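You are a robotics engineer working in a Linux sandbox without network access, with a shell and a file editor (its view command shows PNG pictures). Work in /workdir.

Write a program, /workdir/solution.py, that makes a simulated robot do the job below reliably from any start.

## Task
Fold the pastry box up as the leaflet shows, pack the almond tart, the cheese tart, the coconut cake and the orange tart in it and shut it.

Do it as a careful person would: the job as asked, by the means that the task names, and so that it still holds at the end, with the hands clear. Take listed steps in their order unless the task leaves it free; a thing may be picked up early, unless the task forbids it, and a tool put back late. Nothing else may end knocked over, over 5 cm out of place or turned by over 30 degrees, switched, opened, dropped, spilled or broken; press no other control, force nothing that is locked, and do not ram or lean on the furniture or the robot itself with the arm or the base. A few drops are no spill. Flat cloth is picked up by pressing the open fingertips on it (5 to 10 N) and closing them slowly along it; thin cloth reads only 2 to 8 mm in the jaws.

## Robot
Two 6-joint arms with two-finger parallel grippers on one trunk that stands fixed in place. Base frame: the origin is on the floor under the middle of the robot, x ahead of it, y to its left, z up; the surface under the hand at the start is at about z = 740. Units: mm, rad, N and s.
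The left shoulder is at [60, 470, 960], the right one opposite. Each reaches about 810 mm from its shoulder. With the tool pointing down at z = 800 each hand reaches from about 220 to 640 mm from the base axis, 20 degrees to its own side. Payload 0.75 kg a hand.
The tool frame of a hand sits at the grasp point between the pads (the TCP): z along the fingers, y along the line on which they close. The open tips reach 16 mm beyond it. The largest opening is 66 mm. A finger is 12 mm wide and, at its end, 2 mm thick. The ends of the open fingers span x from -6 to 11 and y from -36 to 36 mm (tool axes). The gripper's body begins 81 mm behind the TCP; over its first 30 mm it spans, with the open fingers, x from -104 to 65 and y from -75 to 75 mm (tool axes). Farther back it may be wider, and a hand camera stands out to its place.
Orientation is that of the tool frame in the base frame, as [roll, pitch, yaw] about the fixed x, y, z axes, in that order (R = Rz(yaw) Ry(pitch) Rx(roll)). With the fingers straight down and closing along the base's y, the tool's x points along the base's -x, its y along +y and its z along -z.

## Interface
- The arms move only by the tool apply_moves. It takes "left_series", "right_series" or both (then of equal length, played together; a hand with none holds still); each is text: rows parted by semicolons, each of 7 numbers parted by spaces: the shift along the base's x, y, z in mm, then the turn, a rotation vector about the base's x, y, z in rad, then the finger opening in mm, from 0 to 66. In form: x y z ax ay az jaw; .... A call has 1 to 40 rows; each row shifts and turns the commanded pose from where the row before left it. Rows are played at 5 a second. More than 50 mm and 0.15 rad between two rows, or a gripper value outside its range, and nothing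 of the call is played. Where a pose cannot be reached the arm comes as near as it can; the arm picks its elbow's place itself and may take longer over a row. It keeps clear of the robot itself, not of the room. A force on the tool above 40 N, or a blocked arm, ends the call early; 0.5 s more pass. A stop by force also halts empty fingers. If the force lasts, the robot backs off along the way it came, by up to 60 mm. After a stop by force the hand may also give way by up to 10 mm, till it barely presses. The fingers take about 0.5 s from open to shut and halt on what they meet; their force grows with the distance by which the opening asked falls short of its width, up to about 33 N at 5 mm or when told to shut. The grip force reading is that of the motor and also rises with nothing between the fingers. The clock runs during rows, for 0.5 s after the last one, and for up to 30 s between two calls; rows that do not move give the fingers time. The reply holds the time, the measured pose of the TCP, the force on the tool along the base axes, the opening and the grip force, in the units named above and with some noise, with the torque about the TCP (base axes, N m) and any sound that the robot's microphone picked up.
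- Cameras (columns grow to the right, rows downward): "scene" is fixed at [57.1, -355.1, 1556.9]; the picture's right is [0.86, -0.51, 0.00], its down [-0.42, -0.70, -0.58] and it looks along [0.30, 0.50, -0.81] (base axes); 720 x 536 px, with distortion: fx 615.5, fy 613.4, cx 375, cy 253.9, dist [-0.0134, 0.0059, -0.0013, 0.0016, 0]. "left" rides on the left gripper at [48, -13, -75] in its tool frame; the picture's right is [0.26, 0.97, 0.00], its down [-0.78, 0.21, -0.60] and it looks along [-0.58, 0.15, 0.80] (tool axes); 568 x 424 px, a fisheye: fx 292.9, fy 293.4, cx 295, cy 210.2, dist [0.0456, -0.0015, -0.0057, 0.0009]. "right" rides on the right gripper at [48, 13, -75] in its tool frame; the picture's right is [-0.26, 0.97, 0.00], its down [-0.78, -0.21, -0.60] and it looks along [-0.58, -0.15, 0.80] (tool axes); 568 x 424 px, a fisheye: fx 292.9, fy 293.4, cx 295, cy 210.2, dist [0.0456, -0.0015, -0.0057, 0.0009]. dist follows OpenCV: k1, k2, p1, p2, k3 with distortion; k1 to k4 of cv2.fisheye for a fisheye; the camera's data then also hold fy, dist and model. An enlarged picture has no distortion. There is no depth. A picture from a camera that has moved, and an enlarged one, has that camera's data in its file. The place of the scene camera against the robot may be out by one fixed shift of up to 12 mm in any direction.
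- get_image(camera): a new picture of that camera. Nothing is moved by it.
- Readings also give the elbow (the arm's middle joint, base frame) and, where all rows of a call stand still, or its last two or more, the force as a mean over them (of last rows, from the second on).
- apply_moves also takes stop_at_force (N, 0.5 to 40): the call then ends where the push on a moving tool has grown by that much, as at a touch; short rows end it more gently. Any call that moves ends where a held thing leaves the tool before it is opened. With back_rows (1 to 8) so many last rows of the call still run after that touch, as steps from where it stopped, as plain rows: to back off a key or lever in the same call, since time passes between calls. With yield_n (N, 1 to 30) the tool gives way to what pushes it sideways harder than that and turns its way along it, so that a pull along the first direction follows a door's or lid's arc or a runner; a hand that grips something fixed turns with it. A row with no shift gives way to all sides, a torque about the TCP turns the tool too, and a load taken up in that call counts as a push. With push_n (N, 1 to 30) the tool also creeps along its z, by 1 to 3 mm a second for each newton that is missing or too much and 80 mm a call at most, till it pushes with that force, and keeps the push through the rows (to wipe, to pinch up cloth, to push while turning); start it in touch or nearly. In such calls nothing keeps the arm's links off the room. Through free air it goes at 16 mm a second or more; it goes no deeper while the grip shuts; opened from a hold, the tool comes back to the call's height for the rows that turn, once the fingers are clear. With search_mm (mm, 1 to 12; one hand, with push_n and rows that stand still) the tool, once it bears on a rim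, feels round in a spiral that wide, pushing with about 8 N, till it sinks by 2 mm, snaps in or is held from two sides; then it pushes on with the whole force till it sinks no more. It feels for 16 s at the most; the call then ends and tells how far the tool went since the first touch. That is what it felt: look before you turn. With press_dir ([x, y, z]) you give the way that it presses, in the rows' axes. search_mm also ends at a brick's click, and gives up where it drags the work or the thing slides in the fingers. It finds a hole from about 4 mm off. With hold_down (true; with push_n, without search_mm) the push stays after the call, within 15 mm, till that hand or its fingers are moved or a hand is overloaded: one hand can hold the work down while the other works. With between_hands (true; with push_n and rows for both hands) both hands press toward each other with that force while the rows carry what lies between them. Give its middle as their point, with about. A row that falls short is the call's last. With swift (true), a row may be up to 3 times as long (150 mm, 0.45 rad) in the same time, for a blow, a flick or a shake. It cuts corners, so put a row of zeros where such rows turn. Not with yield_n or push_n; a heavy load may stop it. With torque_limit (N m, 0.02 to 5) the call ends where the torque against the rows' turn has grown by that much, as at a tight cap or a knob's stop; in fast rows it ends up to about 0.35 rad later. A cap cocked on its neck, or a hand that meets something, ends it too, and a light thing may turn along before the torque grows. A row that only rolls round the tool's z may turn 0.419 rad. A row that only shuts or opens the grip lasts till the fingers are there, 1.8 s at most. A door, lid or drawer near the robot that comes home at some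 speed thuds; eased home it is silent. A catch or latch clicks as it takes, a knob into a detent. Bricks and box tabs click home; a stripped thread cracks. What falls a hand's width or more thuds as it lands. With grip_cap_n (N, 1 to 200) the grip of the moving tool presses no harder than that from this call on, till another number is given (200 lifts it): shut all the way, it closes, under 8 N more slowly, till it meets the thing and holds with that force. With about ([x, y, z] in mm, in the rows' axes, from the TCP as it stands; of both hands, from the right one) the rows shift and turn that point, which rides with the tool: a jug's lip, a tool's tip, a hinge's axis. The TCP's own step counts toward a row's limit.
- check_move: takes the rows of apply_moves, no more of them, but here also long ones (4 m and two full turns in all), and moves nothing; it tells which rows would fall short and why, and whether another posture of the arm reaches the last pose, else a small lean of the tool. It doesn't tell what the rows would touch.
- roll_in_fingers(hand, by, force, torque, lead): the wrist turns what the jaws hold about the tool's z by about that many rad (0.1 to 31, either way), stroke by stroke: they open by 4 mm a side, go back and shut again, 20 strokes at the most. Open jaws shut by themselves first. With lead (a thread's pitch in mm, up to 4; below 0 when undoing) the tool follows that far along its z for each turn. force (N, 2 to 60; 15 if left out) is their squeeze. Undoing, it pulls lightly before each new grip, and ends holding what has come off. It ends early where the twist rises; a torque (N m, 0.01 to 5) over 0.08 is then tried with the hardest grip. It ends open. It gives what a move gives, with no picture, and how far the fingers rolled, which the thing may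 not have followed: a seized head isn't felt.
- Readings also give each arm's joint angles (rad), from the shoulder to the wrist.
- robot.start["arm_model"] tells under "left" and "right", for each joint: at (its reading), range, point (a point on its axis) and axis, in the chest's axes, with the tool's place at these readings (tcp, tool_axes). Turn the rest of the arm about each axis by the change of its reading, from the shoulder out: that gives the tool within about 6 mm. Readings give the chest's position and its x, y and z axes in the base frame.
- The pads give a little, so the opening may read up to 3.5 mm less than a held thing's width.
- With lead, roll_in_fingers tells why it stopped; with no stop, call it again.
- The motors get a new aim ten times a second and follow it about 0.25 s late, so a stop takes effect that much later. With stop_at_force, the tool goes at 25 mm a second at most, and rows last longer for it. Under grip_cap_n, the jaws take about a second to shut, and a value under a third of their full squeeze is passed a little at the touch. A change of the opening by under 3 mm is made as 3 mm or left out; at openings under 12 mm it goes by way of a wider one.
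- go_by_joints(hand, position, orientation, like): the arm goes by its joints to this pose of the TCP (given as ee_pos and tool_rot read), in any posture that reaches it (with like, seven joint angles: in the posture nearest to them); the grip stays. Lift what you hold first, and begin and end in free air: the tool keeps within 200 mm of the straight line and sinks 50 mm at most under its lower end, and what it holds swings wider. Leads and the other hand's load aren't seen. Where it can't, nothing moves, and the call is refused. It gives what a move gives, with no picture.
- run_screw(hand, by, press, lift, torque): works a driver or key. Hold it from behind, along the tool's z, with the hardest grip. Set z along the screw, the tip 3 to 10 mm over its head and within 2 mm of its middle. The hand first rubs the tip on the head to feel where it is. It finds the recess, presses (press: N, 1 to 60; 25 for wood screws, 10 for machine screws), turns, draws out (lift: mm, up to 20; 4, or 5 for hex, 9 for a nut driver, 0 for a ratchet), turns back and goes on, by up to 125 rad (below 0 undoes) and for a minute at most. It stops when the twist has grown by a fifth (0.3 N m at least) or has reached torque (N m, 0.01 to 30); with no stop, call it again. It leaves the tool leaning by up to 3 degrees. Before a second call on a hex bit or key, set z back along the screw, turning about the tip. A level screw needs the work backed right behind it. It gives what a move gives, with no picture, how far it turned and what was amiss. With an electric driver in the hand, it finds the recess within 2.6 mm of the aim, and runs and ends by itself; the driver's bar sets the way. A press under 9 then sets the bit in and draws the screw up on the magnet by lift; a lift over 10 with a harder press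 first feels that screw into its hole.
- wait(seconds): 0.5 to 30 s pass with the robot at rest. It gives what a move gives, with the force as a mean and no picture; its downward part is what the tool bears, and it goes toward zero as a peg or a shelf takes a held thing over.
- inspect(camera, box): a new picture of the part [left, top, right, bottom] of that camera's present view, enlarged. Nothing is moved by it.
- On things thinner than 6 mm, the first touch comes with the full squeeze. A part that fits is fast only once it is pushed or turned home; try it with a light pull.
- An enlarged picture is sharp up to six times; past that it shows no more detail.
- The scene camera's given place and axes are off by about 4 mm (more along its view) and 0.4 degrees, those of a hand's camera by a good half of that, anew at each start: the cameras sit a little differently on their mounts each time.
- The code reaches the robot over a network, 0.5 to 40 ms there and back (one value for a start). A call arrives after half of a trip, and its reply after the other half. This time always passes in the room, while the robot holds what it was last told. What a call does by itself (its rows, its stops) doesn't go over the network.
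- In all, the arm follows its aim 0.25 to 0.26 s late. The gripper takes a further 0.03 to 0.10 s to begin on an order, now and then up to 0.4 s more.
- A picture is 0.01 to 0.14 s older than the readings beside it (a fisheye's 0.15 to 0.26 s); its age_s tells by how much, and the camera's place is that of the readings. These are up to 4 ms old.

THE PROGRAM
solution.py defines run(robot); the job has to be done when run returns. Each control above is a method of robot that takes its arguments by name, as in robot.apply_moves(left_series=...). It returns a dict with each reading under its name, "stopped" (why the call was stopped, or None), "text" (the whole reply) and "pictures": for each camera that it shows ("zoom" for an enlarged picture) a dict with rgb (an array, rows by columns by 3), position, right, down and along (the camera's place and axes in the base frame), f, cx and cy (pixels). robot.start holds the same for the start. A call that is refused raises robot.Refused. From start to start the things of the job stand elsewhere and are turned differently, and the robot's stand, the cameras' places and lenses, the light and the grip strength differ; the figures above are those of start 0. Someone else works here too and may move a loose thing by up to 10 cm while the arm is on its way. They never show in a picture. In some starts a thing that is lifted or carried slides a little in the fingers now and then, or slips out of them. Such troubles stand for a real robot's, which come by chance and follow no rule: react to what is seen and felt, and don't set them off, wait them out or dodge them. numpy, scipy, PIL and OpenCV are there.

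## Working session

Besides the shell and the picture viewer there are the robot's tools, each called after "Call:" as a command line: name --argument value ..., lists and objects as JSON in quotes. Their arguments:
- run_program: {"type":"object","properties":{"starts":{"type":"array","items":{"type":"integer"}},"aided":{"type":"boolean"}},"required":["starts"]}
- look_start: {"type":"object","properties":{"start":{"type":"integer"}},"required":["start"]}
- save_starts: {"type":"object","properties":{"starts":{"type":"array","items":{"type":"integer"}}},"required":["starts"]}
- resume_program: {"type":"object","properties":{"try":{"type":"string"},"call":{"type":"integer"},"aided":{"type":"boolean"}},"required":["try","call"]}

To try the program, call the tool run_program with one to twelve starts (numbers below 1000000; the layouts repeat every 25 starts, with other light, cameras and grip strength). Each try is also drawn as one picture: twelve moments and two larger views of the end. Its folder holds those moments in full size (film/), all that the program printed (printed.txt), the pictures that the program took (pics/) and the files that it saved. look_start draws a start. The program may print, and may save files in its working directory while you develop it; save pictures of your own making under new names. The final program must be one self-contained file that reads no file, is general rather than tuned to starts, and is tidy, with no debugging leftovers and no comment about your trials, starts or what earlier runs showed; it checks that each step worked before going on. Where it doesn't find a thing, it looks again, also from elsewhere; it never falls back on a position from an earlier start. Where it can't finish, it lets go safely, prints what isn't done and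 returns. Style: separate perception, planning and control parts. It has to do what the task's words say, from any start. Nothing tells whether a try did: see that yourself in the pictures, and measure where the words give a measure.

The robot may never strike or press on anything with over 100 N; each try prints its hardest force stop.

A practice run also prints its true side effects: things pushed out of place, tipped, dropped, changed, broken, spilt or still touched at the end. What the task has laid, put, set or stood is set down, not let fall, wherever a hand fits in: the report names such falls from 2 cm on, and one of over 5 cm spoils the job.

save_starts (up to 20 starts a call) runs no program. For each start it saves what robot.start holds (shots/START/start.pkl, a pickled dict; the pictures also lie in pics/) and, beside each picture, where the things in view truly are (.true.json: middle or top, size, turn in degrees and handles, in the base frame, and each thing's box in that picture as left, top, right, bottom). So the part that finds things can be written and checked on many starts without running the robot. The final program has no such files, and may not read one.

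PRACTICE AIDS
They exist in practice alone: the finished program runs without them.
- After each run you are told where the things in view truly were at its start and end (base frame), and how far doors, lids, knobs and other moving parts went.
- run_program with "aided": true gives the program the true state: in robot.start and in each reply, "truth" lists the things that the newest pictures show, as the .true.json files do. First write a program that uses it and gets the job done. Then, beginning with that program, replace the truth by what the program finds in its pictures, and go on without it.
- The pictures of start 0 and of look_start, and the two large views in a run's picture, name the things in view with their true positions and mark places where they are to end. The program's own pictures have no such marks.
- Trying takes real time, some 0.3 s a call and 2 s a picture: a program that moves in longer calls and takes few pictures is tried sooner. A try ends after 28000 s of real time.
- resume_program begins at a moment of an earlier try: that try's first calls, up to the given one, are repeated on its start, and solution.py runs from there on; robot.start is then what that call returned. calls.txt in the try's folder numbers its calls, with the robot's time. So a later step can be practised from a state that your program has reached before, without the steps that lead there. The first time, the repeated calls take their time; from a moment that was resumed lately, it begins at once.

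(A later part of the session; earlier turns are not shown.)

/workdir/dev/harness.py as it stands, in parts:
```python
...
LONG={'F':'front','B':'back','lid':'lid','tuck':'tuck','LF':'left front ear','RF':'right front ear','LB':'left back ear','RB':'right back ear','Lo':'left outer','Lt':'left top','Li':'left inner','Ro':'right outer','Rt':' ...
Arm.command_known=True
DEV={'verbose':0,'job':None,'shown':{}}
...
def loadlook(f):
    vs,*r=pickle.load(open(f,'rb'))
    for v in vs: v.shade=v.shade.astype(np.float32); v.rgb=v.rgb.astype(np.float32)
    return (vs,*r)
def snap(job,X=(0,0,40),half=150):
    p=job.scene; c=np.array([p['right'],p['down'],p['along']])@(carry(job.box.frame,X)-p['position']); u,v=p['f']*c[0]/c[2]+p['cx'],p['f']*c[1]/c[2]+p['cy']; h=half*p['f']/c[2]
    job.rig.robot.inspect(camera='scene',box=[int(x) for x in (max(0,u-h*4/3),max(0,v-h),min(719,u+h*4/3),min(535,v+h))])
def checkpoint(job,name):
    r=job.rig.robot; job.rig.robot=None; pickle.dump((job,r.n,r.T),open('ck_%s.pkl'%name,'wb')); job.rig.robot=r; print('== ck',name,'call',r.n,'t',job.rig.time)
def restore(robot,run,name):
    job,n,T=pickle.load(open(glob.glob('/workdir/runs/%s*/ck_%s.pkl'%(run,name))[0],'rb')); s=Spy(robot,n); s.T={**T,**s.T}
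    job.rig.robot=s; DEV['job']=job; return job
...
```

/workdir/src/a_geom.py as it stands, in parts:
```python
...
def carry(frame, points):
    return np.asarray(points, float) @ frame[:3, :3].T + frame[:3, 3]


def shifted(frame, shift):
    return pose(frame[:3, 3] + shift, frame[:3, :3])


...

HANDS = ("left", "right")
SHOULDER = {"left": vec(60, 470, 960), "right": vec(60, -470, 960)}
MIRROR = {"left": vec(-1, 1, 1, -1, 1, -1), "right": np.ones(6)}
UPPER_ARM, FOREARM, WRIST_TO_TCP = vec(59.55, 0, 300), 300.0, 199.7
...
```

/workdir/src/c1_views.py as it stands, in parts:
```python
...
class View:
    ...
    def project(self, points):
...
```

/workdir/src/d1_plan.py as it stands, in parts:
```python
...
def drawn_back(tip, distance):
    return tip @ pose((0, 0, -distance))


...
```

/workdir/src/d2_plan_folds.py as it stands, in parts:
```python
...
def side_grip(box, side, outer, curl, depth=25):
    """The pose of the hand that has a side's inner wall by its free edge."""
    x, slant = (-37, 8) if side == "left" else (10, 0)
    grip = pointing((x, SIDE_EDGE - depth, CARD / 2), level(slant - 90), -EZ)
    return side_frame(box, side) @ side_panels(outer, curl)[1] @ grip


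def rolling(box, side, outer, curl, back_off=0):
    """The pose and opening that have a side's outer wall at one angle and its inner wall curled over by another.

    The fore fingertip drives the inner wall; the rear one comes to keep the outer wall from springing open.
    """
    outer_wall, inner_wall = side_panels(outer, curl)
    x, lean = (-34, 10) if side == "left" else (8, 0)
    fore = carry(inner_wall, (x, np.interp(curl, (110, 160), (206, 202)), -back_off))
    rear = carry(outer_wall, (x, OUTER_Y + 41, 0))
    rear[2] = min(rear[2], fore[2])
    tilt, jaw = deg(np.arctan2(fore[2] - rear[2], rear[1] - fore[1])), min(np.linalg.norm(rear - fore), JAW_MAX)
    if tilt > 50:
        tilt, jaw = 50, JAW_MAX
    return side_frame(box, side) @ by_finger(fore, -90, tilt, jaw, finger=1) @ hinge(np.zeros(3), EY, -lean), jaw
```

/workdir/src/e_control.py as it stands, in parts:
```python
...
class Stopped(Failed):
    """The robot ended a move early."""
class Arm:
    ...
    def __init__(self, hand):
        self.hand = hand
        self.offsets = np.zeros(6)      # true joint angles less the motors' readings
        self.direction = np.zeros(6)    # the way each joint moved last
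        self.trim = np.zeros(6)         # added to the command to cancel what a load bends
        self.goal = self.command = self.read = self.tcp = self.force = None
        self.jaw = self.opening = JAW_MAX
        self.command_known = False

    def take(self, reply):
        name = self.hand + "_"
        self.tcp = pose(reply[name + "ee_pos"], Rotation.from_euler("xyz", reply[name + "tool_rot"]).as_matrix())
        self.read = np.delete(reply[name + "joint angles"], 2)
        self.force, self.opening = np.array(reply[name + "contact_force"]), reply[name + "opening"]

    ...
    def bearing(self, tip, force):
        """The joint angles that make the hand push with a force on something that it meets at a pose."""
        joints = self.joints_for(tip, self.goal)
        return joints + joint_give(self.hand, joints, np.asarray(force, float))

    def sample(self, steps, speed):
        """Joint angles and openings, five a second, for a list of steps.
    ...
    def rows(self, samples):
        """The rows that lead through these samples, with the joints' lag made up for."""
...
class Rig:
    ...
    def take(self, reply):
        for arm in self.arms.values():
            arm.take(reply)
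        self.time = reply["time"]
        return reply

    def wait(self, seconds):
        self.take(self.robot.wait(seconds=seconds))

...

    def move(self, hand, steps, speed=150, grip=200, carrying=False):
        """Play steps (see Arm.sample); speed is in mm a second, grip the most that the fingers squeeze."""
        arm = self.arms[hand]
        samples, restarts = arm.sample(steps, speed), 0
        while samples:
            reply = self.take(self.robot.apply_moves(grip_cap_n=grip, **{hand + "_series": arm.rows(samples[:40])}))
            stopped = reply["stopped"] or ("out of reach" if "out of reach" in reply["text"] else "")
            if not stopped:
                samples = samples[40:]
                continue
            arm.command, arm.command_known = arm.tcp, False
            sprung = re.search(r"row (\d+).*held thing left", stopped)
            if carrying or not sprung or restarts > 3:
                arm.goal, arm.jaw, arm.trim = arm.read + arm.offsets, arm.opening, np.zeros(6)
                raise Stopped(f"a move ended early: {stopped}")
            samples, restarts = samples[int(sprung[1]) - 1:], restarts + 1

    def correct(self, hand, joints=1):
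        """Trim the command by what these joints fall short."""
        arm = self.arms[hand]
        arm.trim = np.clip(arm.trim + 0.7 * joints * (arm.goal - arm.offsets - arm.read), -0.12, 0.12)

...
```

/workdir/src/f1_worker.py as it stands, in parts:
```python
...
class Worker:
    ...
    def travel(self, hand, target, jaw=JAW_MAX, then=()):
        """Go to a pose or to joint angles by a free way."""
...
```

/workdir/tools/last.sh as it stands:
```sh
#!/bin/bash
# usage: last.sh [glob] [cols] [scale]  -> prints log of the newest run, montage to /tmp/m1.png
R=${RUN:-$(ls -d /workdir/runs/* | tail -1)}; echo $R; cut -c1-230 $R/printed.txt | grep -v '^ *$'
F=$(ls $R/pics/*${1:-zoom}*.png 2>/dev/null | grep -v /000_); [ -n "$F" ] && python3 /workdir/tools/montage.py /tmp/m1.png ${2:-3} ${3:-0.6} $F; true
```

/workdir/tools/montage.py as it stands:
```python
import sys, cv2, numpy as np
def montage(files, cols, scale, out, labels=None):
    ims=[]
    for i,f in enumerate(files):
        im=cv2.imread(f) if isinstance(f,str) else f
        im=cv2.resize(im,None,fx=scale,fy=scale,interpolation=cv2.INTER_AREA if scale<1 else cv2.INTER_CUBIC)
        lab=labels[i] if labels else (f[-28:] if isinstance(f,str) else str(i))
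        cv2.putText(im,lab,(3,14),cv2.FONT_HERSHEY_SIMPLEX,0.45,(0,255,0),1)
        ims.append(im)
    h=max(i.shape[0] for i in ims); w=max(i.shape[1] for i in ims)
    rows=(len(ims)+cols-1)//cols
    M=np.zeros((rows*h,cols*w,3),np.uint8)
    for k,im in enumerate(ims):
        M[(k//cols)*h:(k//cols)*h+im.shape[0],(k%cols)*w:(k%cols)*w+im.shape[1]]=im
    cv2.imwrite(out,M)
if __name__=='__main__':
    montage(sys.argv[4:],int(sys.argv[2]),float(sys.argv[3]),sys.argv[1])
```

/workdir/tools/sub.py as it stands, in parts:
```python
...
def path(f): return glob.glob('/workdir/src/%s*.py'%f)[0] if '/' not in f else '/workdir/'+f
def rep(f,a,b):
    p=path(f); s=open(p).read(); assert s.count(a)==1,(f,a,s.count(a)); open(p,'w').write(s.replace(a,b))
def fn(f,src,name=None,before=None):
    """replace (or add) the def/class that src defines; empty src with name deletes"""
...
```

Call:
resume_program --try "039_start3" --call 235 --aided true

```text
start 3: the program ran to its end; ended at 492 s after 17 calls; force stops 0; side effects: pastry box right inner is still touched; pastry box left inner is still touched; picture: runs/042_start3/film.png
truly, at the start (base frame, mm): pastry box middle [356.0, 138.0, 741.0], turned -75.0 degrees; almond tart middle [341.0, -297.0, 755.0], turned 82.0 degrees; pastry box inside top [360.0, 139.0, 743.0], turned -75.0 degrees; cheese tart middle [430.0, -310.0, 755.0], turned 122.0 degrees; coconut cake middle [355.0, -198.0, 755.0], turned 162.0 degrees; orange tart middle [444.0, -211.0, 755.0], turned -158.0 degrees; small baking tray middle [392.0, -254.0, 745.0], turned -8.0 degrees; red staff t-shirt middle [438.0, -487.0, 784.0], its own corners (two of the hem, then the upper outer ends) [[429.0, -393.0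, 744.0], [457.0, -497.0, 742.0], [308.0, -406.0, 752.0], [497.0, -417.0, 741.0]], the middle of its top edge [405.0, -598.0, 745.0], 12% lying open; pastry box right front ear middle [293.0, -3.0, 741.0], turned to -0.0 degrees (shut 90.0, open 0.0); pastry box front wall middle [262.0, 113.0, 741.0], turned to 0.0 degrees (shut 90.0, open 0.0); pastry box right outer wall middle [387.0, 18.0, 741.0], turned to 0.0 degrees (shut 90.0, open 0.0); pastry box right wall top middle [396.0, -15.0, 741.0], turned to 0.0 degrees (shut 90.0, open 0.0); pastry box right inner wall middle [404.0, -47.0, 741.0], turned to 0.0 degrees (shut 90.0, open 0.0); pastry box right back ear middle [479.0, 46.0, 741.0], turned to 0.0 degrees (shut 90.0, open 0.0); pastry box left front ear middle [233.0, 229.0, 741.0], turned to -0.0 degrees (shut 90.0, open 0.0); pastry box back wall middle [450.0, 162.0, 741.0], turned to -0.0 degrees (shut 90.0, open 0.0)
truly, at the end (base frame, mm): pastry box middle [369.0, 278.0, 742.0], turned -109.0 degrees; almond tart middle [341.0, -297.0, 755.0], turned 82.0 degrees; pastry box inside top [373.0, 276.0, 743.0], turned -109.0 degrees; cheese tart middle [430.0, -310.0, 755.0], turned 122.0 degrees; coconut cake middle [355.0, -198.0, 755.0], turned 162.0 degrees; orange tart middle [444.0, -211.0, 755.0], turned -158.0 degrees; pastry box left front ear middle [361.0, 376.0, 773.0], turned to 89.5 degrees (shut 90.0, open 0.0); pastry box right inner wall middle [307.0, 97.0, 741.0], turned to 0.2 degrees (shut 90.0, open 0.0); pastry box left outer wall middle [399.0, 366.0, 772.0], turned to 89.3 degrees (shut 90.0, open 0.0); pastry box left inner wall middle [395.0, 354.0, 778.0], turned to 113.2 degrees (shut 90.0, open 0.0); pastry box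 right wall top middle [318.0, 128.0, 741.0], turned to -0.1 degrees (shut 90.0, open 0.0); pastry box left wall top middle [399.0, 364.0, 805.0], turned to 52.0 degrees (shut 90.0, open 0.0); pastry box left back ear middle [434.0, 351.0, 772.0], turned to 89.5 degrees (shut 90.0, open 0.0); pastry box right outer wall middle [329.0, 160.0, 742.0], turned to -0.0 degrees (shut 90.0, open 0.0); pastry box front wall middle [304.0, 300.0, 772.0], turned to 85.8 degrees (shut 90.0, open 0.0); pastry box right back ear middle [400.0, 141.0, 770.0], turned to -11.9 degrees (shut 90.0, open 0.0)
truly, parts that move: pastry box right front ear turns from 90 (shut) to 0 (open) degrees: -0 at the start, -25.5 to -0 on the way, -25.5 at the end; pastry box front wall turns from 90 (shut) to 0 (open) degrees: 0 at the start, 0 to 85.8 on the way, 85.8 at the end; pastry box right outer wall turns from 90 (shut) to 0 (open) degrees: 0 at the start, -0.2 to 0 on the way, -0 at the end; pastry box right wall top turns from 90 (shut) to 0 (open) degrees: 0 at the start, -0.2 to 0 on the way, -0.1 at the end; pastry box right inner wall turns from 90 (shut) to 0 (open) degrees: 0 at the start, 0 to 0.2 on the way, 0.2 at the end; pastry box right back ear turns from 90 (shut) to 0 (open) degrees: 0 at the start, -11.9 to 0 on the way, -11.9 at the end; pastry box left front ear turns from 90 (shut) to 0 (open) degrees: -0 at the start, -0 to 90 on the way, 89.5 at the end; pastry box back wall turns from 90 (shut) to 0 (open) degrees: -0 at the start, -0 to 87.7 on the way, 87.7 at the end
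```

```bash
cd /workdir && tools/last.sh '' 3 0.7
```

```text
/workdir/runs/042_start3
  241 l [-33 89 27] e[1 -1 4] F10 j10.0 box=(369,278,741,-19,0) F=85.7 B=87.7 lid=6.0 LF=90.0 RF=-25.5 LB=90.0 RB=-11.9 Lo=90.5 Lt=53.5 Li=122.9 Rw=-1.4
  242 l [-34 89 25] e[0 -1 3] F14 j9.8 Lt=55.9
  243 l [-34 89 22] e[0 -1 3] F12 j9.3 Lt=57.9 Li=120.8
  244 l [-33 90 22] e[1 -0 5] F18 j8.4 Lt=59.9
  245 l [-33 90 22] e[1 -0 7] F21 j8.4 Li=119.3
  246 l [-33 90 20] e[1 -0 7] F21 j8.7 
  247 l [-32 90 17] e[2 -0 6] F22 j8.7 
  248 l [-32 90 14] e[2 -0 6] F23 j9.0 
  249 l [-31 90 15] e[3 -0 6] F21 j8.5 
  250 wait l [-32 90 14] e[2 -0 6] F22 j8.5 Lt=61.2
== ck c call 250 t 491.1
  251 l [-36 88 8] e[-2 -2 0] F3 j34.8 Lo=89.3 Lt=52.0 Li=113.2
```

```bash
cd /workdir && cat > /tmp/e.py <<'E'
from sub import *
fn('d2','''
def side_angles(side, outer, curl):
    """The creases of a side whose inner wall is curled over from the outer one by an angle."""
    top = np.interp(curl, (0, 54, 122, 180), (0, 27, 85, 90))
    return {f"{side} outer": outer, f"{side} top": top, f"{side} inner": curl - top}
''')
E
tools/py /tmp/e.py
cat > solution.py <<'E'
import sys; sys.path.insert(0,'/workdir/dev')
from harness import *
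@guarded
def run(robot):
    job=restore(robot,'039','a'); rig=job.rig; DEV['verbose']=1
    G=lambda *a: side_grip(job.box,'left',*a); inward=-job.box.frame[:3,1]
    fork=G(0,54,32); job.travel('left',shifted(fork,job.box.frame[:3,1]*30+EZ*8),66,then=[fork])
    rig.move('left',[(G(0,54,27),33),(G(0,54,25),3),0],20)
    for c,f in ((62,5),(80,6),(100,6),(122,5)):
        rig.move('left',[job.left.bearing(G(0,c),f*inward-4*EZ)])
    rig.wait(6)
    rig.move('left',[G(25,110),G(45,92),G(65,73),G(86,58)]); rig.wait(6)
    rest=G(47,62); rig.move('left',[G(65,60),rest,30,drawn_back(rest,50)])
    checkpoint(job,'b')
    R=lambda *a: rolling(job.box,'left',*a)
    first,j=R(47,56,14); job.travel('left',shifted(first,job.box.frame[:3,1]*35),j,then=[first])
    for part in (((60,68),(74,76)),((85,84),(88,95)),((88,110),(88,125)),((88,140),(89,155)),((90,168),(90,180))):
        rig.move('left',[R(*a) for a in part],60); rig.correct('left',SIDEWAYS_JOINTS)
    rig.move('left',[0,0]); rig.wait(2)
    checkpoint(job,'c')
    rig.move('left',[20,35]); snap(job,(0,90,40),80)
E
```

```text
(no output)
```

Call:
resume_program --try "039_start3" --call 218 --aided true

```text
start 3: the program ran to its end; ended at 484 s after 22 calls; force stops 0; side effects: none; picture: runs/043_start3/film.png
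truly, at the start (base frame, mm): pastry box middle [356.0, 138.0, 741.0], turned -75.0 degrees; almond tart middle [341.0, -297.0, 755.0], turned 82.0 degrees; pastry box inside top [360.0, 139.0, 743.0], turned -75.0 degrees; cheese tart middle [430.0, -310.0, 755.0], turned 122.0 degrees; coconut cake middle [355.0, -198.0, 755.0], turned 162.0 degrees; orange tart middle [444.0, -211.0, 755.0], turned -158.0 degrees; small baking tray middle [392.0, -254.0, 745.0], turned -8.0 degrees; red staff t-shirt middle [438.0, -487.0, 784.0], its own corners (two of the hem, then the upper outer ends) [[429.0, -393.0, 744.0], [457.0, -497.0, 742.0], [308.0, -406.0, 752.0], [497.0, -417.0, 741.0]], the middle of its top edge [405.0, -598.0, 745.0], 12% lying open; pastry box right front ear middle [293.0, -3.0, 741.0], turned to -0.0 degrees (shut 90.0, open 0.0); pastry box front wall middle [262.0, 113.0, 741.0], turned to 0.0 degrees (shut 90.0, open 0.0); pastry box right outer wall middle [387.0, 18.0, 741.0], turned to 0.0 degrees (shut 90.0, open 0.0); pastry box right wall top middle [396.0, -15.0, 741.0], turned to 0.0 degrees (shut 90.0, open 0.0); pastry box right inner wall middle [404.0, -47.0, 741.0], turned to 0.0 degrees (shut 90.0, open 0.0); pastry box right back ear middle [479.0, 46.0, 741.0], turned to 0.0 degrees (shut 90.0, open 0.0); pastry box left front ear middle [233.0, 229.0, 741.0], turned to -0.0 degrees (shut 90.0, open 0.0); pastry box back wall middle [450.0, 162.0, 741.0], turned to -0.0 degrees (shut 90.0, open 0.0)
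truly, at the end (base frame, mm): pastry box middle [345.0, 220.0, 741.0], turned -110.0 degrees; almond tart middle [341.0, -297.0, 755.0], turned 82.0 degrees; pastry box inside top [348.0, 219.0, 743.0], turned -110.0 degrees; cheese tart middle [430.0, -310.0, 755.0], turned 122.0 degrees; coconut cake middle [355.0, -198.0, 755.0], turned 162.0 degrees; orange tart middle [444.0, -211.0, 755.0], turned -158.0 degrees; pastry box right outer wall middle [302.0, 104.0, 742.0], turned to 0.0 degrees (shut 90.0, open 0.0); pastry box right wall top middle [290.0, 72.0, 742.0], turned to -0.1 degrees (shut 90.0, open 0.0); pastry box left wall top middle [397.0, 364.0, 765.0], turned to 42.3 degrees (shut 90.0, open 0.0); pastry box left inner wall middle [401.0, 373.0, 796.0], turned to 12.8 degrees (shut 90.0, open 0.0); pastry box left outer wall middle [387.0, 335.0, 752.0], turned to 19.1 degrees (shut 90.0, open 0.0); pastry box left front ear middle [339.0, 319.0, 773.0], turned to 89.1 degrees (shut 90.0, open 0.0); pastry box right inner wall middle [279.0, 41.0, 742.0], turned to 0.2 degrees (shut 90.0, open 0.0); pastry box right back ear middle [375.0, 82.0, 770.0], turned to -11.9 degrees (shut 90.0, open 0.0); pastry box right front ear middle [228.0, 139.0, 770.0], turned to -25.4 degrees (shut 90.0, open 0.0); pastry box left back ear middle [414.0, 291.0, 775.0], turned to 88.3 degrees (shut 90.0, open 0.0)
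truly, parts that move: pastry box right front ear turns from 90 (shut) to 0 (open) degrees: -0 at the start, -25.6 to -0 on the way, -25.4 at the end; pastry box front wall turns from 90 (shut) to 0 (open) degrees: 0 at the start, 0 to 85.6 on the way, 85.6 at the end; pastry box right outer wall turns from 90 (shut) to 0 (open) degrees: 0 at the start, -0.5 to 4.8 on the way, 0 at the end; pastry box right wall top turns from 90 (shut) to 0 (open) degrees: 0 at the start, -0.2 to 2.2 on the way, -0.1 at the end; pastry box right inner wall turns from 90 (shut) to 0 (open) degrees: 0 at the start, 0 to 1.5 on the way, 0.2 at the end; pastry box right back ear turns from 90 (shut) to 0 (open) degrees: 0 at the start, -11.9 to 0 on the way, -11.9 at the end; pastry box left front ear turns from 90 (shut) to 0 (open) degrees: -0 at the start, -0 to 89.7 on the way, 89.1 at the end; pastry box back wall turns from 90 (shut) to 0 (open) degrees: -0 at the start, -0 to 88.5 on the way, 88.5 at the end
```

```bash
cd /workdir && tools/last.sh '' 3 0.7
```

```text
/workdir/runs/043_start3
  220 l [-39 179 32] e[-2 -1 0] F9 j4.3 box=(369,278,743,-19,1) F=85.6 B=88.5 lid=6.1 LF=89.6 RF=-25.5 LB=88.7 RB=-11.9 Lo=6.1 Lt=15.8 Li=23.0 Rw=-1.4
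  call 221 NOTE stopped in row 1 (left hand): the held thing left the tool; the commanded pose is now the  ['stopped in row 1 (left hand): the held thing left the tool; the commanded pose is now the measured one']
  222 l [-39 165 36] e[-1 6 2] F8 j1.9 Lo=13.4 Lt=20.4 Li=25.9
  223 l [-36 155 43] e[2 13 5] F13 j1.9 box=(371,276,741,-19,0) Lo=22.7 Lt=26.5 Li=29.1
  224 l [-36 137 41] e[2 6 4] F11 j1.9 box=(369,263,742,-18,0) Lo=19.2 Lt=47.7 Li=30.8
  225 l [-36 121 35] e[3 3 4] F9 j1.9 box=(367,254,742,-18,0) Lo=14.6 Lt=73.2
  226 wait l [-34 121 36] e[5 2 5] F5 j1.9 
  227 l [-31 69 93] e[6 2 4] F11 j1.9 box=(361,233,758,-19,8) Lo=45.4 Lt=68.8 Li=21.8 Ro=4.8 Rt=2.2 Ri=1.5
  228 wait l [-31 68 93] e[6 1 5] F8 j1.9 
  229 l [-42 110 134] e[2 1 3] F8 j30.0 box=(364,259,741,-20,0) Lt=42.4 Li=15.1 Ro=0.0 Rt=-0.1
== ck b call 229 t 465.2
  232 l [-33 90 64] e[1 1 -0] F8 j66.0 box=(363,235,742,-17,0) Lo=22.0
  233 l [-35 72 53] e[-1 2 -1] F12 j55.0 box=(361,221,741,-14,0)
  234 l [-35 72 41] e[-1 -1 0] F5 j44.2 box=(361,216,741,-14,0) Lo=23.5
  235 l [-36 80 28] e[-2 -2 1] F4 j27.4 box=(360,213,742,-14,0)
  236 l [-36 90 22] e[-2 -0 1] F5 j5.8 box=(359,218,742,-15,0) Lo=18.7 Lt=49.8 Li=17.2
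  237 l [-37 90 22] e[-3 0 0] F6 j2.5 box=(345,220,741,-20,0) Lt=62.9 Li=12.6
  238 wait l [-36 90 22] e[-2 1 0] F5 j2.5 Ri=0.2
== ck c call 238 t 482.7
  239 l [-36 90 22] e[-2 -0 0] F5 j34.6 Lt=42.3
```

```bash
cd /workdir
cat > /tmp/e.py <<'E'
from sub import *
fn('e_control','''
    def play(self, arm, samples, grip):
        """One call's worth of samples. Tells why it ended early, if it did."""
        reply = self.take(self.robot.apply_moves(grip_cap_n=grip, **{arm.hand + "_series": arm.rows(samples)}))
        arm.grip = grip
        if reply["stopped"]:
            for each in self.arms.values():
                each.command, each.command_known = each.tcp, False
        elif "out of reach" in reply["text"]:
            arm.command, arm.command_known = arm.tcp, False
            return "out of reach"
        return reply["stopped"]
''',before='move')
fn('e_control','''
    def move(self, hand, steps, speed=150, grip=200, carrying=False):
        """Play steps (see Arm.sample); speed is in mm a second, grip the most that the fingers squeeze.

        Card that springs off a finger ends a call as a lost load does; unless carrying, the move then goes on.
        """
        arm, other = self.arms[hand], self.arms[OTHER[hand]]
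        samples, restarts = arm.sample(steps, speed), 0
        while samples:
            stopped = self.play(arm, samples[:40], grip)
            if not stopped:
                samples = samples[40:]
                continue
            sprung = re.search(r"row (\\d+).*held thing left", stopped)
            if carrying or not sprung or restarts > 3:
                arm.goal, arm.trim = arm.read + arm.offsets, np.zeros(6)
                raise Stopped(f"a move ended early: {stopped}")
            self.play(other, [(other.goal, other.jaw)], other.grip)
            samples, restarts = samples[int(sprung[1]) - 1:], restarts + 1
''')
rep('e_control','''        self.command_known = False
''','''        self.grip, self.command_known = 200, False
''')
rep('a_geom','''HANDS = ("left", "right")
''','''HANDS = ("left", "right")
OTHER = dict(zip(HANDS, HANDS[::-1]))
''')
rep('dev/harness.py',"Arm.command_known=True","Arm.command_known=True; Arm.grip=200")
E
tools/py /tmp/e.py
```

```text
(no output)
```

Call:
resume_program --try "039_start3" --call 218 --aided true

```text
start 3: the program ran to its end; ended at 484 s after 22 calls; force stops 0; side effects: pastry box right inner is still touched; pastry box left inner is still touched; picture: runs/044_start3/film.png
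truly, at the start (base frame, mm): pastry box middle [356.0, 138.0, 741.0], turned -75.0 degrees; almond tart middle [341.0, -297.0, 755.0], turned 82.0 degrees; pastry box inside top [360.0, 139.0, 743.0], turned -75.0 degrees; cheese tart middle [430.0, -310.0, 755.0], turned 122.0 degrees; coconut cake middle [355.0, -198.0, 755.0], turned 162.0 degrees; orange tart middle [444.0, -211.0, 755.0], turned -158.0 degrees; small baking tray middle [392.0, -254.0, 745.0], turned -8.0 degrees; red staff t-shirt middle [438.0, -487.0, 784.0], its own corners (two of the hem, then the upper outer ends) [[429.0, -393.0, 744.0], [457.0, -497.0, 742.0], [308.0, -406.0, 752.0], [497.0, -417.0, 741.0]], the middle of its top edge [405.0, -598.0, 745.0], 12% lying open; pastry box right front ear middle [293.0, -3.0, 741.0], turned to -0.0 degrees (shut 90.0, open 0.0); pastry box front wall middle [262.0, 113.0, 741.0], turned to 0.0 degrees (shut 90.0, open 0.0); pastry box right outer wall middle [387.0, 18.0, 741.0], turned to 0.0 degrees (shut 90.0, open 0.0); pastry box right wall top middle [396.0, -15.0, 741.0], turned to 0.0 degrees (shut 90.0, open 0.0); pastry box right inner wall middle [404.0, -47.0, 741.0], turned to 0.0 degrees (shut 90.0, open 0.0); pastry box right back ear middle [479.0, 46.0, 741.0], turned to 0.0 degrees (shut 90.0, open 0.0); pastry box left front ear middle [233.0, 229.0, 741.0], turned to -0.0 degrees (shut 90.0, open 0.0); pastry box back wall middle [450.0, 162.0, 741.0], turned to -0.0 degrees (shut 90.0, open 0.0)
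truly, at the end (base frame, mm): pastry box middle [370.0, 276.0, 742.0], turned -109.0 degrees; almond tart middle [341.0, -297.0, 755.0], turned 82.0 degrees; pastry box inside top [374.0, 275.0, 743.0], turned -109.0 degrees; cheese tart middle [430.0, -310.0, 755.0], turned 122.0 degrees; coconut cake middle [355.0, -198.0, 755.0], turned 162.0 degrees; orange tart middle [444.0, -211.0, 755.0], turned -158.0 degrees; pastry box left front ear middle [364.0, 374.0, 773.0], turned to 89.5 degrees (shut 90.0, open 0.0); pastry box right inner wall middle [307.0, 96.0, 741.0], turned to 0.1 degrees (shut 90.0, open 0.0); pastry box left outer wall middle [401.0, 365.0, 772.0], turned to 89.0 degrees (shut 90.0, open 0.0); pastry box left inner wall middle [396.0, 349.0, 773.0], turned to 63.1 degrees (shut 90.0, open 0.0); pastry box left wall top middle [400.0, 362.0, 802.0], turned to 97.7 degrees (shut 90.0, open 0.0); pastry box right wall top middle [318.0, 127.0, 741.0], turned to -0.1 degrees (shut 90.0, open 0.0); pastry box left back ear middle [437.0, 349.0, 773.0], turned to 89.5 degrees (shut 90.0, open 0.0); pastry box right outer wall middle [329.0, 159.0, 742.0], turned to 0.0 degrees (shut 90.0, open 0.0); pastry box front wall middle [306.0, 299.0, 772.0], turned to 86.1 degrees (shut 90.0, open 0.0); pastry box right back ear middle [401.0, 139.0, 770.0], turned to -11.9 degrees (shut 90.0, open 0.0)
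truly, parts that move: pastry box right front ear turns from 90 (shut) to 0 (open) degrees: -0 at the start, -25.5 to -0 on the way, -25.5 at the end; pastry box front wall turns from 90 (shut) to 0 (open) degrees: 0 at the start, 0 to 86.1 on the way, 86.1 at the end; pastry box right outer wall turns from 90 (shut) to 0 (open) degrees: 0 at the start, -0.5 to 3.6 on the way, 0 at the end; pastry box right wall top turns from 90 (shut) to 0 (open) degrees: 0 at the start, -0.2 to 0.1 on the way, -0.1 at the end; pastry box right inner wall turns from 90 (shut) to 0 (open) degrees: 0 at the start, 0 to 0.3 on the way, 0.1 at the end; pastry box right back ear turns from 90 (shut) to 0 (open) degrees: 0 at the start, -11.9 to 0 on the way, -11.9 at the end; pastry box left front ear turns from 90 (shut) to 0 (open) degrees: -0 at the start, -0 to 90 on the way, 89.5 at the end; pastry box back wall turns from 90 (shut) to 0 (open) degrees: -0 at the start, -0 to 88.5 on the way, 88.5 at the end
```

```bash
cd /workdir && tools/last.sh '' 3 0.7
```

```text
/workdir/runs/044_start3
  220 l [-38 179 32] e[-1 -1 0] F8 j4.2 box=(369,278,743,-19,1) F=85.6 B=88.5 lid=6.1 LF=89.6 RF=-25.5 LB=88.7 RB=-11.9 Lo=6.1 Lt=15.9 Li=23.1 Rw=-1.4
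  221 l [-39 166 34] e[-1 7 1] F12 j1.9 Lo=13.9 Lt=20.9 Li=26.2
  222 l [-40 158 40] e[-1 16 3] F14 j1.9 Lo=18.0 Lt=32.5 Li=29.0
  223 l [-43 149 38] e[-5 18 0] F14 j2.2 box=(367,278,742,-18,0) Lo=13.8 Lt=66.9 Li=20.2
  224 l [-43 140 32] e[-5 21 1] F14 j2.5 Lo=11.6 Lt=99.7 Li=12.6
  225 wait l [-43 139 32] e[-4 20 1] F14 j2.4 Lt=100.9
  226 l [-39 70 88] e[-2 3 -1] F11 j1.9 box=(369,277,748,-19,4) Lo=89.1 Lt=44.4 Li=7.0 Ro=3.6
  227 wait l [-40 69 87] e[-3 2 -1] F10 j1.9 LB=89.9 Lo=90.3
  228 l [-44 108 132] e[-0 -0 0] F7 j30.0 box=(369,277,742,-19,0) Lo=49.7 Lt=48.5 Li=9.6 Ro=-0.5
== ck b call 228 t 464.3
  230 l [-35 93 64] e[-1 3 -0] F12 j66.0 Lo=68.0 Lt=66.6 Li=12.9
  231 l [-36 71 53] e[-2 1 -1] F12 j55.4 Lo=86.4 Lt=78.8 Li=15.9
  232 l [-35 71 40] e[-1 -2 -0] F5 j44.4 Lo=90.2 Lt=98.1 Li=23.7
  call 233 NOTE stopped in row 2 (left hand): the held thing left the tool; the commanded pose is now the  ['stopped in row 2 (left hand): the held thing left the tool; the commanded pose is now the measured one']
  235 l [-35 81 29] e[-1 -1 2] F11 j25.8 Li=54.4
  236 l [-33 84 28] e[1 -6 7] F21 j20.6 Li=61.7
  237 l [-33 84 29] e[1 -5 7] F23 j20.1 Lo=89.0 Li=63.3
  238 wait l [-33 84 28] e[1 -5 7] F23 j19.9 
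== ck c call 238 t 482.9
  239 l [-32 90 25] e[2 0 4] F9 j35.2 
```

```bash
cd /workdir
cat > /tmp/e.py <<'E'
from sub import *
rep('d2','''    rear = carry(outer_wall, (x, OUTER_Y + 41, 0))
''','''    fore[2] = max(fore[2], np.interp(curl, (140, 180), (31, 34)))
    rear = carry(outer_wall, (x, OUTER_Y + 41, 0))
''')
rep('d2','np.interp(curl, (110, 160), (206, 202))','np.interp(curl, (110, 160), (205, 197))')
rep('d2','(0, 54, 122, 180), (0, 27, 85, 90)','(0, 54, 122, 180), (0, 35, 95, 85)')
E
tools/py /tmp/e.py
cat > solution.py <<'E'
import sys; sys.path.insert(0,'/workdir/dev')
from harness import *
@guarded
def run(robot):
    job=restore(robot,'044','b'); rig=job.rig; DEV['verbose']=1
    R=lambda *a: rolling(job.box,'left',*a)
    first,j=R(47,56,14); job.travel('left',shifted(first,job.box.frame[:3,1]*35),j,then=[first])
    for part in (((60,68),(74,76)),((85,84),(88,95)),((88,110),(88,125)),((88,140),(89,155)),((90,168),(90,180))):
        rig.move('left',[R(*a) for a in part],60); rig.correct('left',SIDEWAYS_JOINTS)
    rig.move('left',[0,0]); rig.wait(1); tip=job.left.aim
    checkpoint(job,'c')
    for d in (4,8): rig.move('left',[shifted(tip,-d*EZ)],30)
    rig.move('left',[20,35,50]); snap(job,(0,90,40),80)
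E
```

```text
(no output)
```

Call:
resume_program --try "044_start3" --call 228 --aided true

```text
start 3: the program ran to its end; ended at 484 s after 14 calls; force stops 0; side effects: pastry box right inner is still touched; pastry box left inner is still touched; picture: runs/045_start3/film.png
truly, at the start (base frame, mm): pastry box middle [356.0, 138.0, 741.0], turned -75.0 degrees; almond tart middle [341.0, -297.0, 755.0], turned 82.0 degrees; pastry box inside top [360.0, 139.0, 743.0], turned -75.0 degrees; cheese tart middle [430.0, -310.0, 755.0], turned 122.0 degrees; coconut cake middle [355.0, -198.0, 755.0], turned 162.0 degrees; orange tart middle [444.0, -211.0, 755.0], turned -158.0 degrees; small baking tray middle [392.0, -254.0, 745.0], turned -8.0 degrees; red staff t-shirt middle [438.0, -487.0, 784.0], its own corners (two of the hem, then the upper outer ends) [[429.0, -393.0, 744.0], [457.0, -497.0, 742.0], [308.0, -406.0, 752.0], [497.0, -417.0, 741.0]], the middle of its top edge [405.0, -598.0, 745.0], 12% lying open; pastry box right front ear middle [293.0, -3.0, 741.0], turned to -0.0 degrees (shut 90.0, open 0.0); pastry box front wall middle [262.0, 113.0, 741.0], turned to 0.0 degrees (shut 90.0, open 0.0); pastry box right outer wall middle [387.0, 18.0, 741.0], turned to 0.0 degrees (shut 90.0, open 0.0); pastry box right wall top middle [396.0, -15.0, 741.0], turned to 0.0 degrees (shut 90.0, open 0.0); pastry box right inner wall middle [404.0, -47.0, 741.0], turned to 0.0 degrees (shut 90.0, open 0.0); pastry box right back ear middle [479.0, 46.0, 741.0], turned to 0.0 degrees (shut 90.0, open 0.0); pastry box left front ear middle [233.0, 229.0, 741.0], turned to -0.0 degrees (shut 90.0, open 0.0); pastry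 box back wall middle [450.0, 162.0, 741.0], turned to -0.0 degrees (shut 90.0, open 0.0)
truly, at the end (base frame, mm): pastry box middle [371.0, 277.0, 742.0], turned -109.0 degrees; almond tart middle [341.0, -297.0, 755.0], turned 82.0 degrees; pastry box inside top [375.0, 276.0, 743.0], turned -109.0 degrees; cheese tart middle [430.0, -310.0, 755.0], turned 122.0 degrees; coconut cake middle [355.0, -198.0, 755.0], turned 162.0 degrees; orange tart middle [444.0, -211.0, 755.0], turned -158.0 degrees; pastry box left front ear middle [365.0, 375.0, 773.0], turned to 89.4 degrees (shut 90.0, open 0.0); pastry box right inner wall middle [307.0, 97.0, 741.0], turned to 0.1 degrees (shut 90.0, open 0.0); pastry box left wall top middle [402.0, 363.0, 802.0], turned to 95.3 degrees (shut 90.0, open 0.0); pastry box left outer wall middle [402.0, 366.0, 772.0], turned to 88.6 degrees (shut 90.0, open 0.0); pastry box left inner wall middle [395.0, 345.0, 777.0], turned to 53.0 degrees (shut 90.0, open 0.0); pastry box right wall top middle [318.0, 128.0, 741.0], turned to -0.1 degrees (shut 90.0, open 0.0); pastry box right outer wall middle [330.0, 160.0, 742.0], turned to -0.0 degrees (shut 90.0, open 0.0); pastry box left back ear middle [438.0, 349.0, 773.0], turned to 89.4 degrees (shut 90.0, open 0.0); pastry box front wall middle [306.0, 300.0, 772.0], turned to 86.0 degrees (shut 90.0, open 0.0); pastry box right back ear middle [402.0, 140.0, 770.0], turned to -11.9 degrees (shut 90.0, open 0.0)
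truly, parts that move: pastry box right front ear turns from 90 (shut) to 0 (open) degrees: -0 at the start, -25.5 to -0 on the way, -25.5 at the end; pastry box front wall turns from 90 (shut) to 0 (open) degrees: 0 at the start, 0 to 86 on the way, 86 at the end; pastry box right outer wall turns from 90 (shut) to 0 (open) degrees: 0 at the start, -0.5 to 3.6 on the way, -0 at the end; pastry box right wall top turns from 90 (shut) to 0 (open) degrees: 0 at the start, -0.2 to 0.1 on the way, -0.1 at the end; pastry box right inner wall turns from 90 (shut) to 0 (open) degrees: 0 at the start, 0 to 0.3 on the way, 0.1 at the end; pastry box right back ear turns from 90 (shut) to 0 (open) degrees: 0 at the start, -11.9 to 0 on the way, -11.9 at the end; pastry box left front ear turns from 90 (shut) to 0 (open) degrees: -0 at the start, -0 to 90 on the way, 89.4 at the end; pastry box back wall turns from 90 (shut) to 0 (open) degrees: -0 at the start, -0 to 88.5 on the way, 88.5 at the end
```

```bash
cd /workdir && tools/last.sh '' 3 0.7
```

```text
/workdir/runs/045_start3
  230 l [-34 94 64] e[0 4 0] F10 j66.0 box=(369,277,742,-19,0) F=85.6 B=88.5 lid=6.1 LF=89.7 RF=-25.5 LB=88.9 RB=-11.9 Lo=67.4 Lt=67.5 Li=13.2 Rw=-1.4
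  231 l [-35 71 53] e[-1 0 -0] F11 j56.2 Lo=86.9 Lt=78.9 Li=15.6
  232 l [-36 72 41] e[-2 -2 0] F6 j43.0 Lo=90.4 Lt=97.4 Li=24.1
  call 233 NOTE stopped in row 2 (left hand): the held thing left the tool; the commanded pose is now the  ['stopped in row 2 (left hand): the held thing left the tool; the commanded pose is now the measured one']
  235 l [-34 81 35] e[0 -2 3] F7 j26.6 Li=48.8
  236 l [-33 85 36] e[1 -4 2] F10 j17.8 Lo=89.0 Li=63.5
  237 l [-33 86 37] e[1 -4 3] F10 j17.7 
  238 wait l [-33 86 37] e[1 -4 3] F10 j17.6 
== ck c call 238 t 481.1
  239 l [-32 87 35] e[2 -3 5] F11 j17.7 box=(371,277,741,-19,0)
  240 l [-31 87 35] e[3 -3 9] F32 j17.7 
  241 l [-32 91 30] e[2 1 4] F5 j50.2 Lt=95.3 Li=53.0
```

```bash
cd /workdir && cat > /tmp/v.py <<'E'
from harness import *
vs,box,unsure,b,T=loadlook('runs/039_start3/look_218.pkl')
out=[]
for v in vs:
    xs,ys=np.meshgrid(np.arange(-75,75,.3),np.arange(230,50,-.3))
    px=v.project(carry(b.frame,np.stack([xs,-ys,np.full_like(xs,2.8)],-1)))
    out.append(cv2.remap(v.rgb[:,:,::-1],np.float32(px),None,cv2.INTER_CUBIC))
f=sorted(glob.glob('runs/037_start3/look_*.pkl'))[0]
vs,box,unsure,b,T=loadlook(f); out=[]
for v in vs:
    px=v.project(carry(b.frame,np.stack([xs,ys,np.full_like(xs,2.8)],-1)))
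    out.append(cv2.remap(v.rgb[:,:,::-1],np.float32(px),None,cv2.INTER_CUBIC))
z=cv2.imread(glob.glob('runs/045_start3/pics/*zoom.png')[0]); z=cv2.resize(z,(800,600))
cv2.imwrite('/tmp/m1.png',np.hstack([out[0],z]))
E
tools/py /tmp/v.py
```

```text
[ WARN:0@0.457] global loadsave.cpp:1063 imwrite_ Unsupported depth image for selected encoder is fallbacked to CV_8U.
```

View /tmp/m1.png

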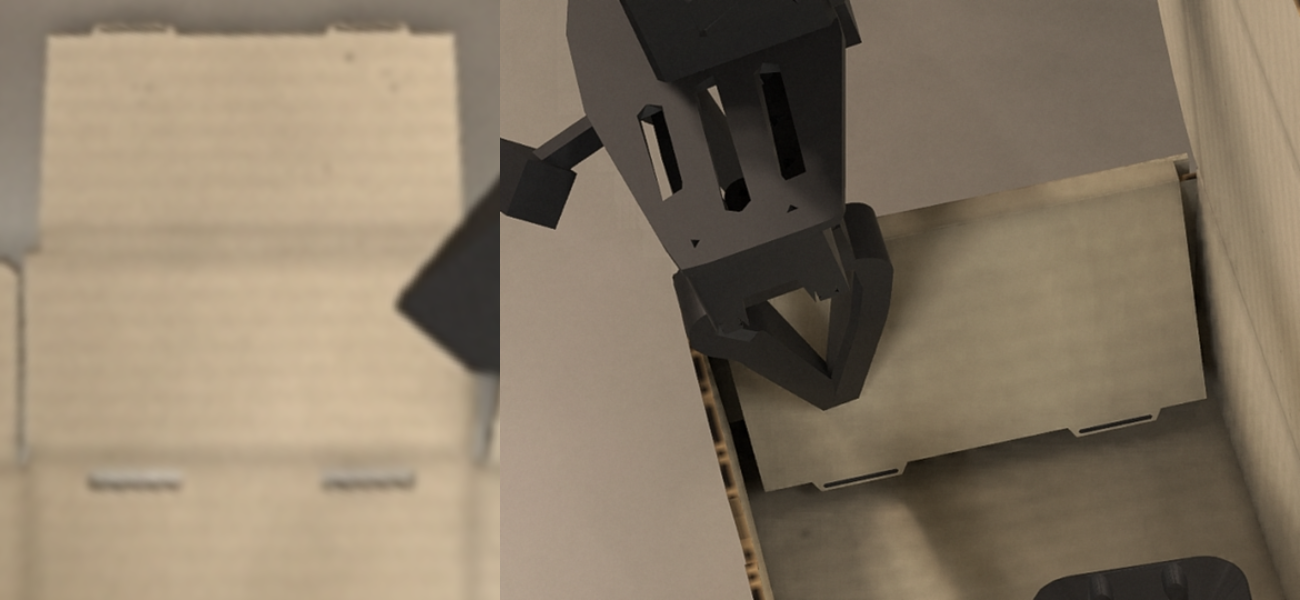

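```bash
cd /workdir
cat > /tmp/e.py <<'E'
from sub import *
rep('d2','''    fore[2] = max(fore[2], np.interp(curl, (140, 180), (31, 34)))
''','')
rep('d2','np.interp(curl, (110, 160), (205, 197))','np.interp(curl, (120, 155), (205, 214))')
rep('d2','(-34, 10) if','(-25, 14) if')
E
tools/py /tmp/e.py
sed -i 's/for d in (4,8): rig.move/for d in (3,): rig.move/' solution.py
```

```text
(no output)
```

Call:
resume_program --try "044_start3" --call 228 --aided true

```text
start 3: the program ran to its end; ended at 480 s after 9 calls; force stops 1, the hardest at 40 N; side effects: pastry box right inner is still touched; pastry box left side is still touched; pastry box left inner is still touched; picture: runs/046_start3/film.png
truly, at the start (base frame, mm): pastry box middle [356.0, 138.0, 741.0], turned -75.0 degrees; almond tart middle [341.0, -297.0, 755.0], turned 82.0 degrees; pastry box inside top [360.0, 139.0, 743.0], turned -75.0 degrees; cheese tart middle [430.0, -310.0, 755.0], turned 122.0 degrees; coconut cake middle [355.0, -198.0, 755.0], turned 162.0 degrees; orange tart middle [444.0, -211.0, 755.0], turned -158.0 degrees; small baking tray middle [392.0, -254.0, 745.0], turned -8.0 degrees; red staff t-shirt middle [438.0, -487.0, 784.0], its own corners (two of the hem, then the upper outer ends) [[429.0, -393.0, 744.0], [457.0, -497.0, 742.0], [308.0, -406.0, 752.0], [497.0, -417.0, 741.0]], the middle of its top edge [405.0, -598.0, 745.0], 12% lying open; pastry box right front ear middle [293.0, -3.0, 741.0], turned to -0.0 degrees (shut 90.0, open 0.0); pastry box front wall middle [262.0, 113.0, 741.0], turned to 0.0 degrees (shut 90.0, open 0.0); pastry box right outer wall middle [387.0, 18.0, 741.0], turned to 0.0 degrees (shut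 90.0, open 0.0); pastry box right wall top middle [396.0, -15.0, 741.0], turned to 0.0 degrees (shut 90.0, open 0.0); pastry box right inner wall middle [404.0, -47.0, 741.0], turned to 0.0 degrees (shut 90.0, open 0.0); pastry box right back ear middle [479.0, 46.0, 741.0], turned to 0.0 degrees (shut 90.0, open 0.0); pastry box left front ear middle [233.0, 229.0, 741.0], turned to -0.0 degrees (shut 90.0, open 0.0); pastry box back wall middle [450.0, 162.0, 741.0], turned to -0.0 degrees (shut 90.0, open 0.0)
truly, at the end (base frame, mm): pastry box middle [370.0, 277.0, 741.0], turned -109.0 degrees; almond tart middle [341.0, -297.0, 755.0], turned 82.0 degrees; pastry box inside top [374.0, 275.0, 743.0], turned -109.0 degrees; cheese tart middle [430.0, -310.0, 755.0], turned 122.0 degrees; coconut cake middle [355.0, -198.0, 755.0], turned 162.0 degrees; orange tart middle [444.0, -211.0, 755.0], turned -158.0 degrees; pastry box left front ear middle [363.0, 375.0, 773.0], turned to 89.5 degrees (shut 90.0, open 0.0); pastry box right inner wall middle [307.0, 96.0, 741.0], turned to 0.1 degrees (shut 90.0, open 0.0); pastry box left inner wall middle [396.0, 350.0, 774.0], turned to 69.6 degrees (shut 90.0, open 0.0); pastry box left outer wall middle [401.0, 365.0, 772.0], turned to 89.0 degrees (shut 90.0, open 0.0); pastry box left wall top middle [400.0, 362.0, 802.0], turned to 93.0 degrees (shut 90.0, open 0.0); pastry box right wall top middle [318.0, 128.0, 742.0], turned to -0.1 degrees (shut 90.0, open 0.0); pastry box left back ear middle [436.0, 349.0, 773.0], turned to 89.5 degrees (shut 90.0, open 0.0); pastry box right outer wall middle [329.0, 160.0, 742.0], turned to 0.0 degrees (shut 90.0, open 0.0); pastry box front wall middle [306.0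, 299.0, 772.0], turned to 86.1 degrees (shut 90.0, open 0.0); pastry box right back ear middle [401.0, 140.0, 770.0], turned to -11.9 degrees (shut 90.0, open 0.0)
truly, parts that move: pastry box right front ear turns from 90 (shut) to 0 (open) degrees: -0 at the start, -25.5 to -0 on the way, -25.5 at the end; pastry box front wall turns from 90 (shut) to 0 (open) degrees: 0 at the start, 0 to 86.1 on the way, 86.1 at the end; pastry box right outer wall turns from 90 (shut) to 0 (open) degrees: 0 at the start, -0.5 to 0 on the way, 0 at the end; pastry box right wall top turns from 90 (shut) to 0 (open) degrees: 0 at the start, -0.2 to 0 on the way, -0.1 at the end; pastry box right inner wall turns from 90 (shut) to 0 (open) degrees: 0 at the start, 0 to 0.3 on the way, 0.1 at the end; pastry box right back ear turns from 90 (shut) to 0 (open) degrees: 0 at the start, -11.9 to 0 on the way, -11.9 at the end; pastry box left front ear turns from 90 (shut) to 0 (open) degrees: -0 at the start, -0 to 90.1 on the way, 89.5 at the end; pastry box back wall turns from 90 (shut) to 0 (open) degrees: -0 at the start, -0 to -0 on the way, -0 at the end
```

```bash
cd /workdir && tools/last.sh '' 3 0.7
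```

```text
/workdir/runs/046_start3
  230 l [-25 93 64] e[-0 3 0] F8 j66.0 box=(369,277,742,-19,0) F=85.6 B=88.5 lid=6.1 LF=89.7 RF=-25.5 LB=88.9 RB=-11.9 Lo=68.2 Lt=67.0 Li=13.0 Rw=-1.4
  231 l [-27 70 53] e[-2 -0 -0] F11 j56.2 Lo=87.2 Lt=78.8 Li=15.6
  232 l [-26 71 40] e[-1 -2 1] F6 j46.5 Lo=89.8 Lt=97.8 Li=23.8
  233 l [-26 78 19] e[-1 -2 4] F8 j32.4 Lt=99.1 Li=52.9
  234 l [-25 82 18] e[-0 -8 7] F33 j23.7 Lt=97.4 Li=63.6
  235 l [-25 82 18] e[-0 -7 7] F32 j23.6 
  236 wait l [-25 82 18] e[-0 -8 7] F33 j23.2 Lt=96.1 Li=65.4
== ck c call 236 t 479.5
  call 237 NOTE stopped in row 1 (left hand): the force on the tool passed its limit at 40 N (the readings ['stops so far: 1, the hardest at 40 N', 'stopped in row 1 (left hand): the force on the tool passed its limit at 40 N (the
Traceback (most recent call last):
  File "solution.py", line 12, in run
    for d in (3,): rig.move('left',[shifted(tip,-d*EZ)],30)
  File "/workdir/src/e_control.py", line 157, in move
    raise Stopped(f"a move ended early: {stopped}")
harness.Stopped: a move ended early: stopped in row 1 (left hand): the force on the tool passed its limit at 40 N (the readings are from after the stop); the commanded pose is now the measured one
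```

```bash
cd /workdir
cat > solution.py <<'E'
import sys; sys.path.insert(0,'/workdir/dev')
from harness import *
@guarded
def run(robot):
    job=restore(robot,'044','b'); rig=job.rig; DEV['verbose']=0
    R=lambda *a: rolling(job.box,'left',*a)
    first,j=R(47,56,14); job.travel('left',shifted(first,job.box.frame[:3,1]*35),j,then=[first])
    for part in (((60,68),(74,76)),((85,84),(88,95)),((88,110),(88,125)),((88,140),(89,155))):
        rig.move('left',[R(*a) for a in part],60); rig.correct('left',SIDEWAYS_JOINTS)
    DEV['verbose']=1
    t,j=R(89,157); rig.move('left',[(shifted(t,-3*EZ),j)],30)
    checkpoint(job,'c')
    t,j=R(90,180); t[2,3]=job.left.tip[2,3]
    for d in (2,6,10):
        rig.move('left',[(shifted(t,d*EZ),0),0,0],30)
        if job.left.opening<12: break
    rig.wait(1)
    rig.move('left',[shifted(t,-3*EZ)],30)
    checkpoint(job,'d')
    rig.move('left',[20,35,50]); snap(job,(0,90,40),80)
E
```

```text
(no output)
```

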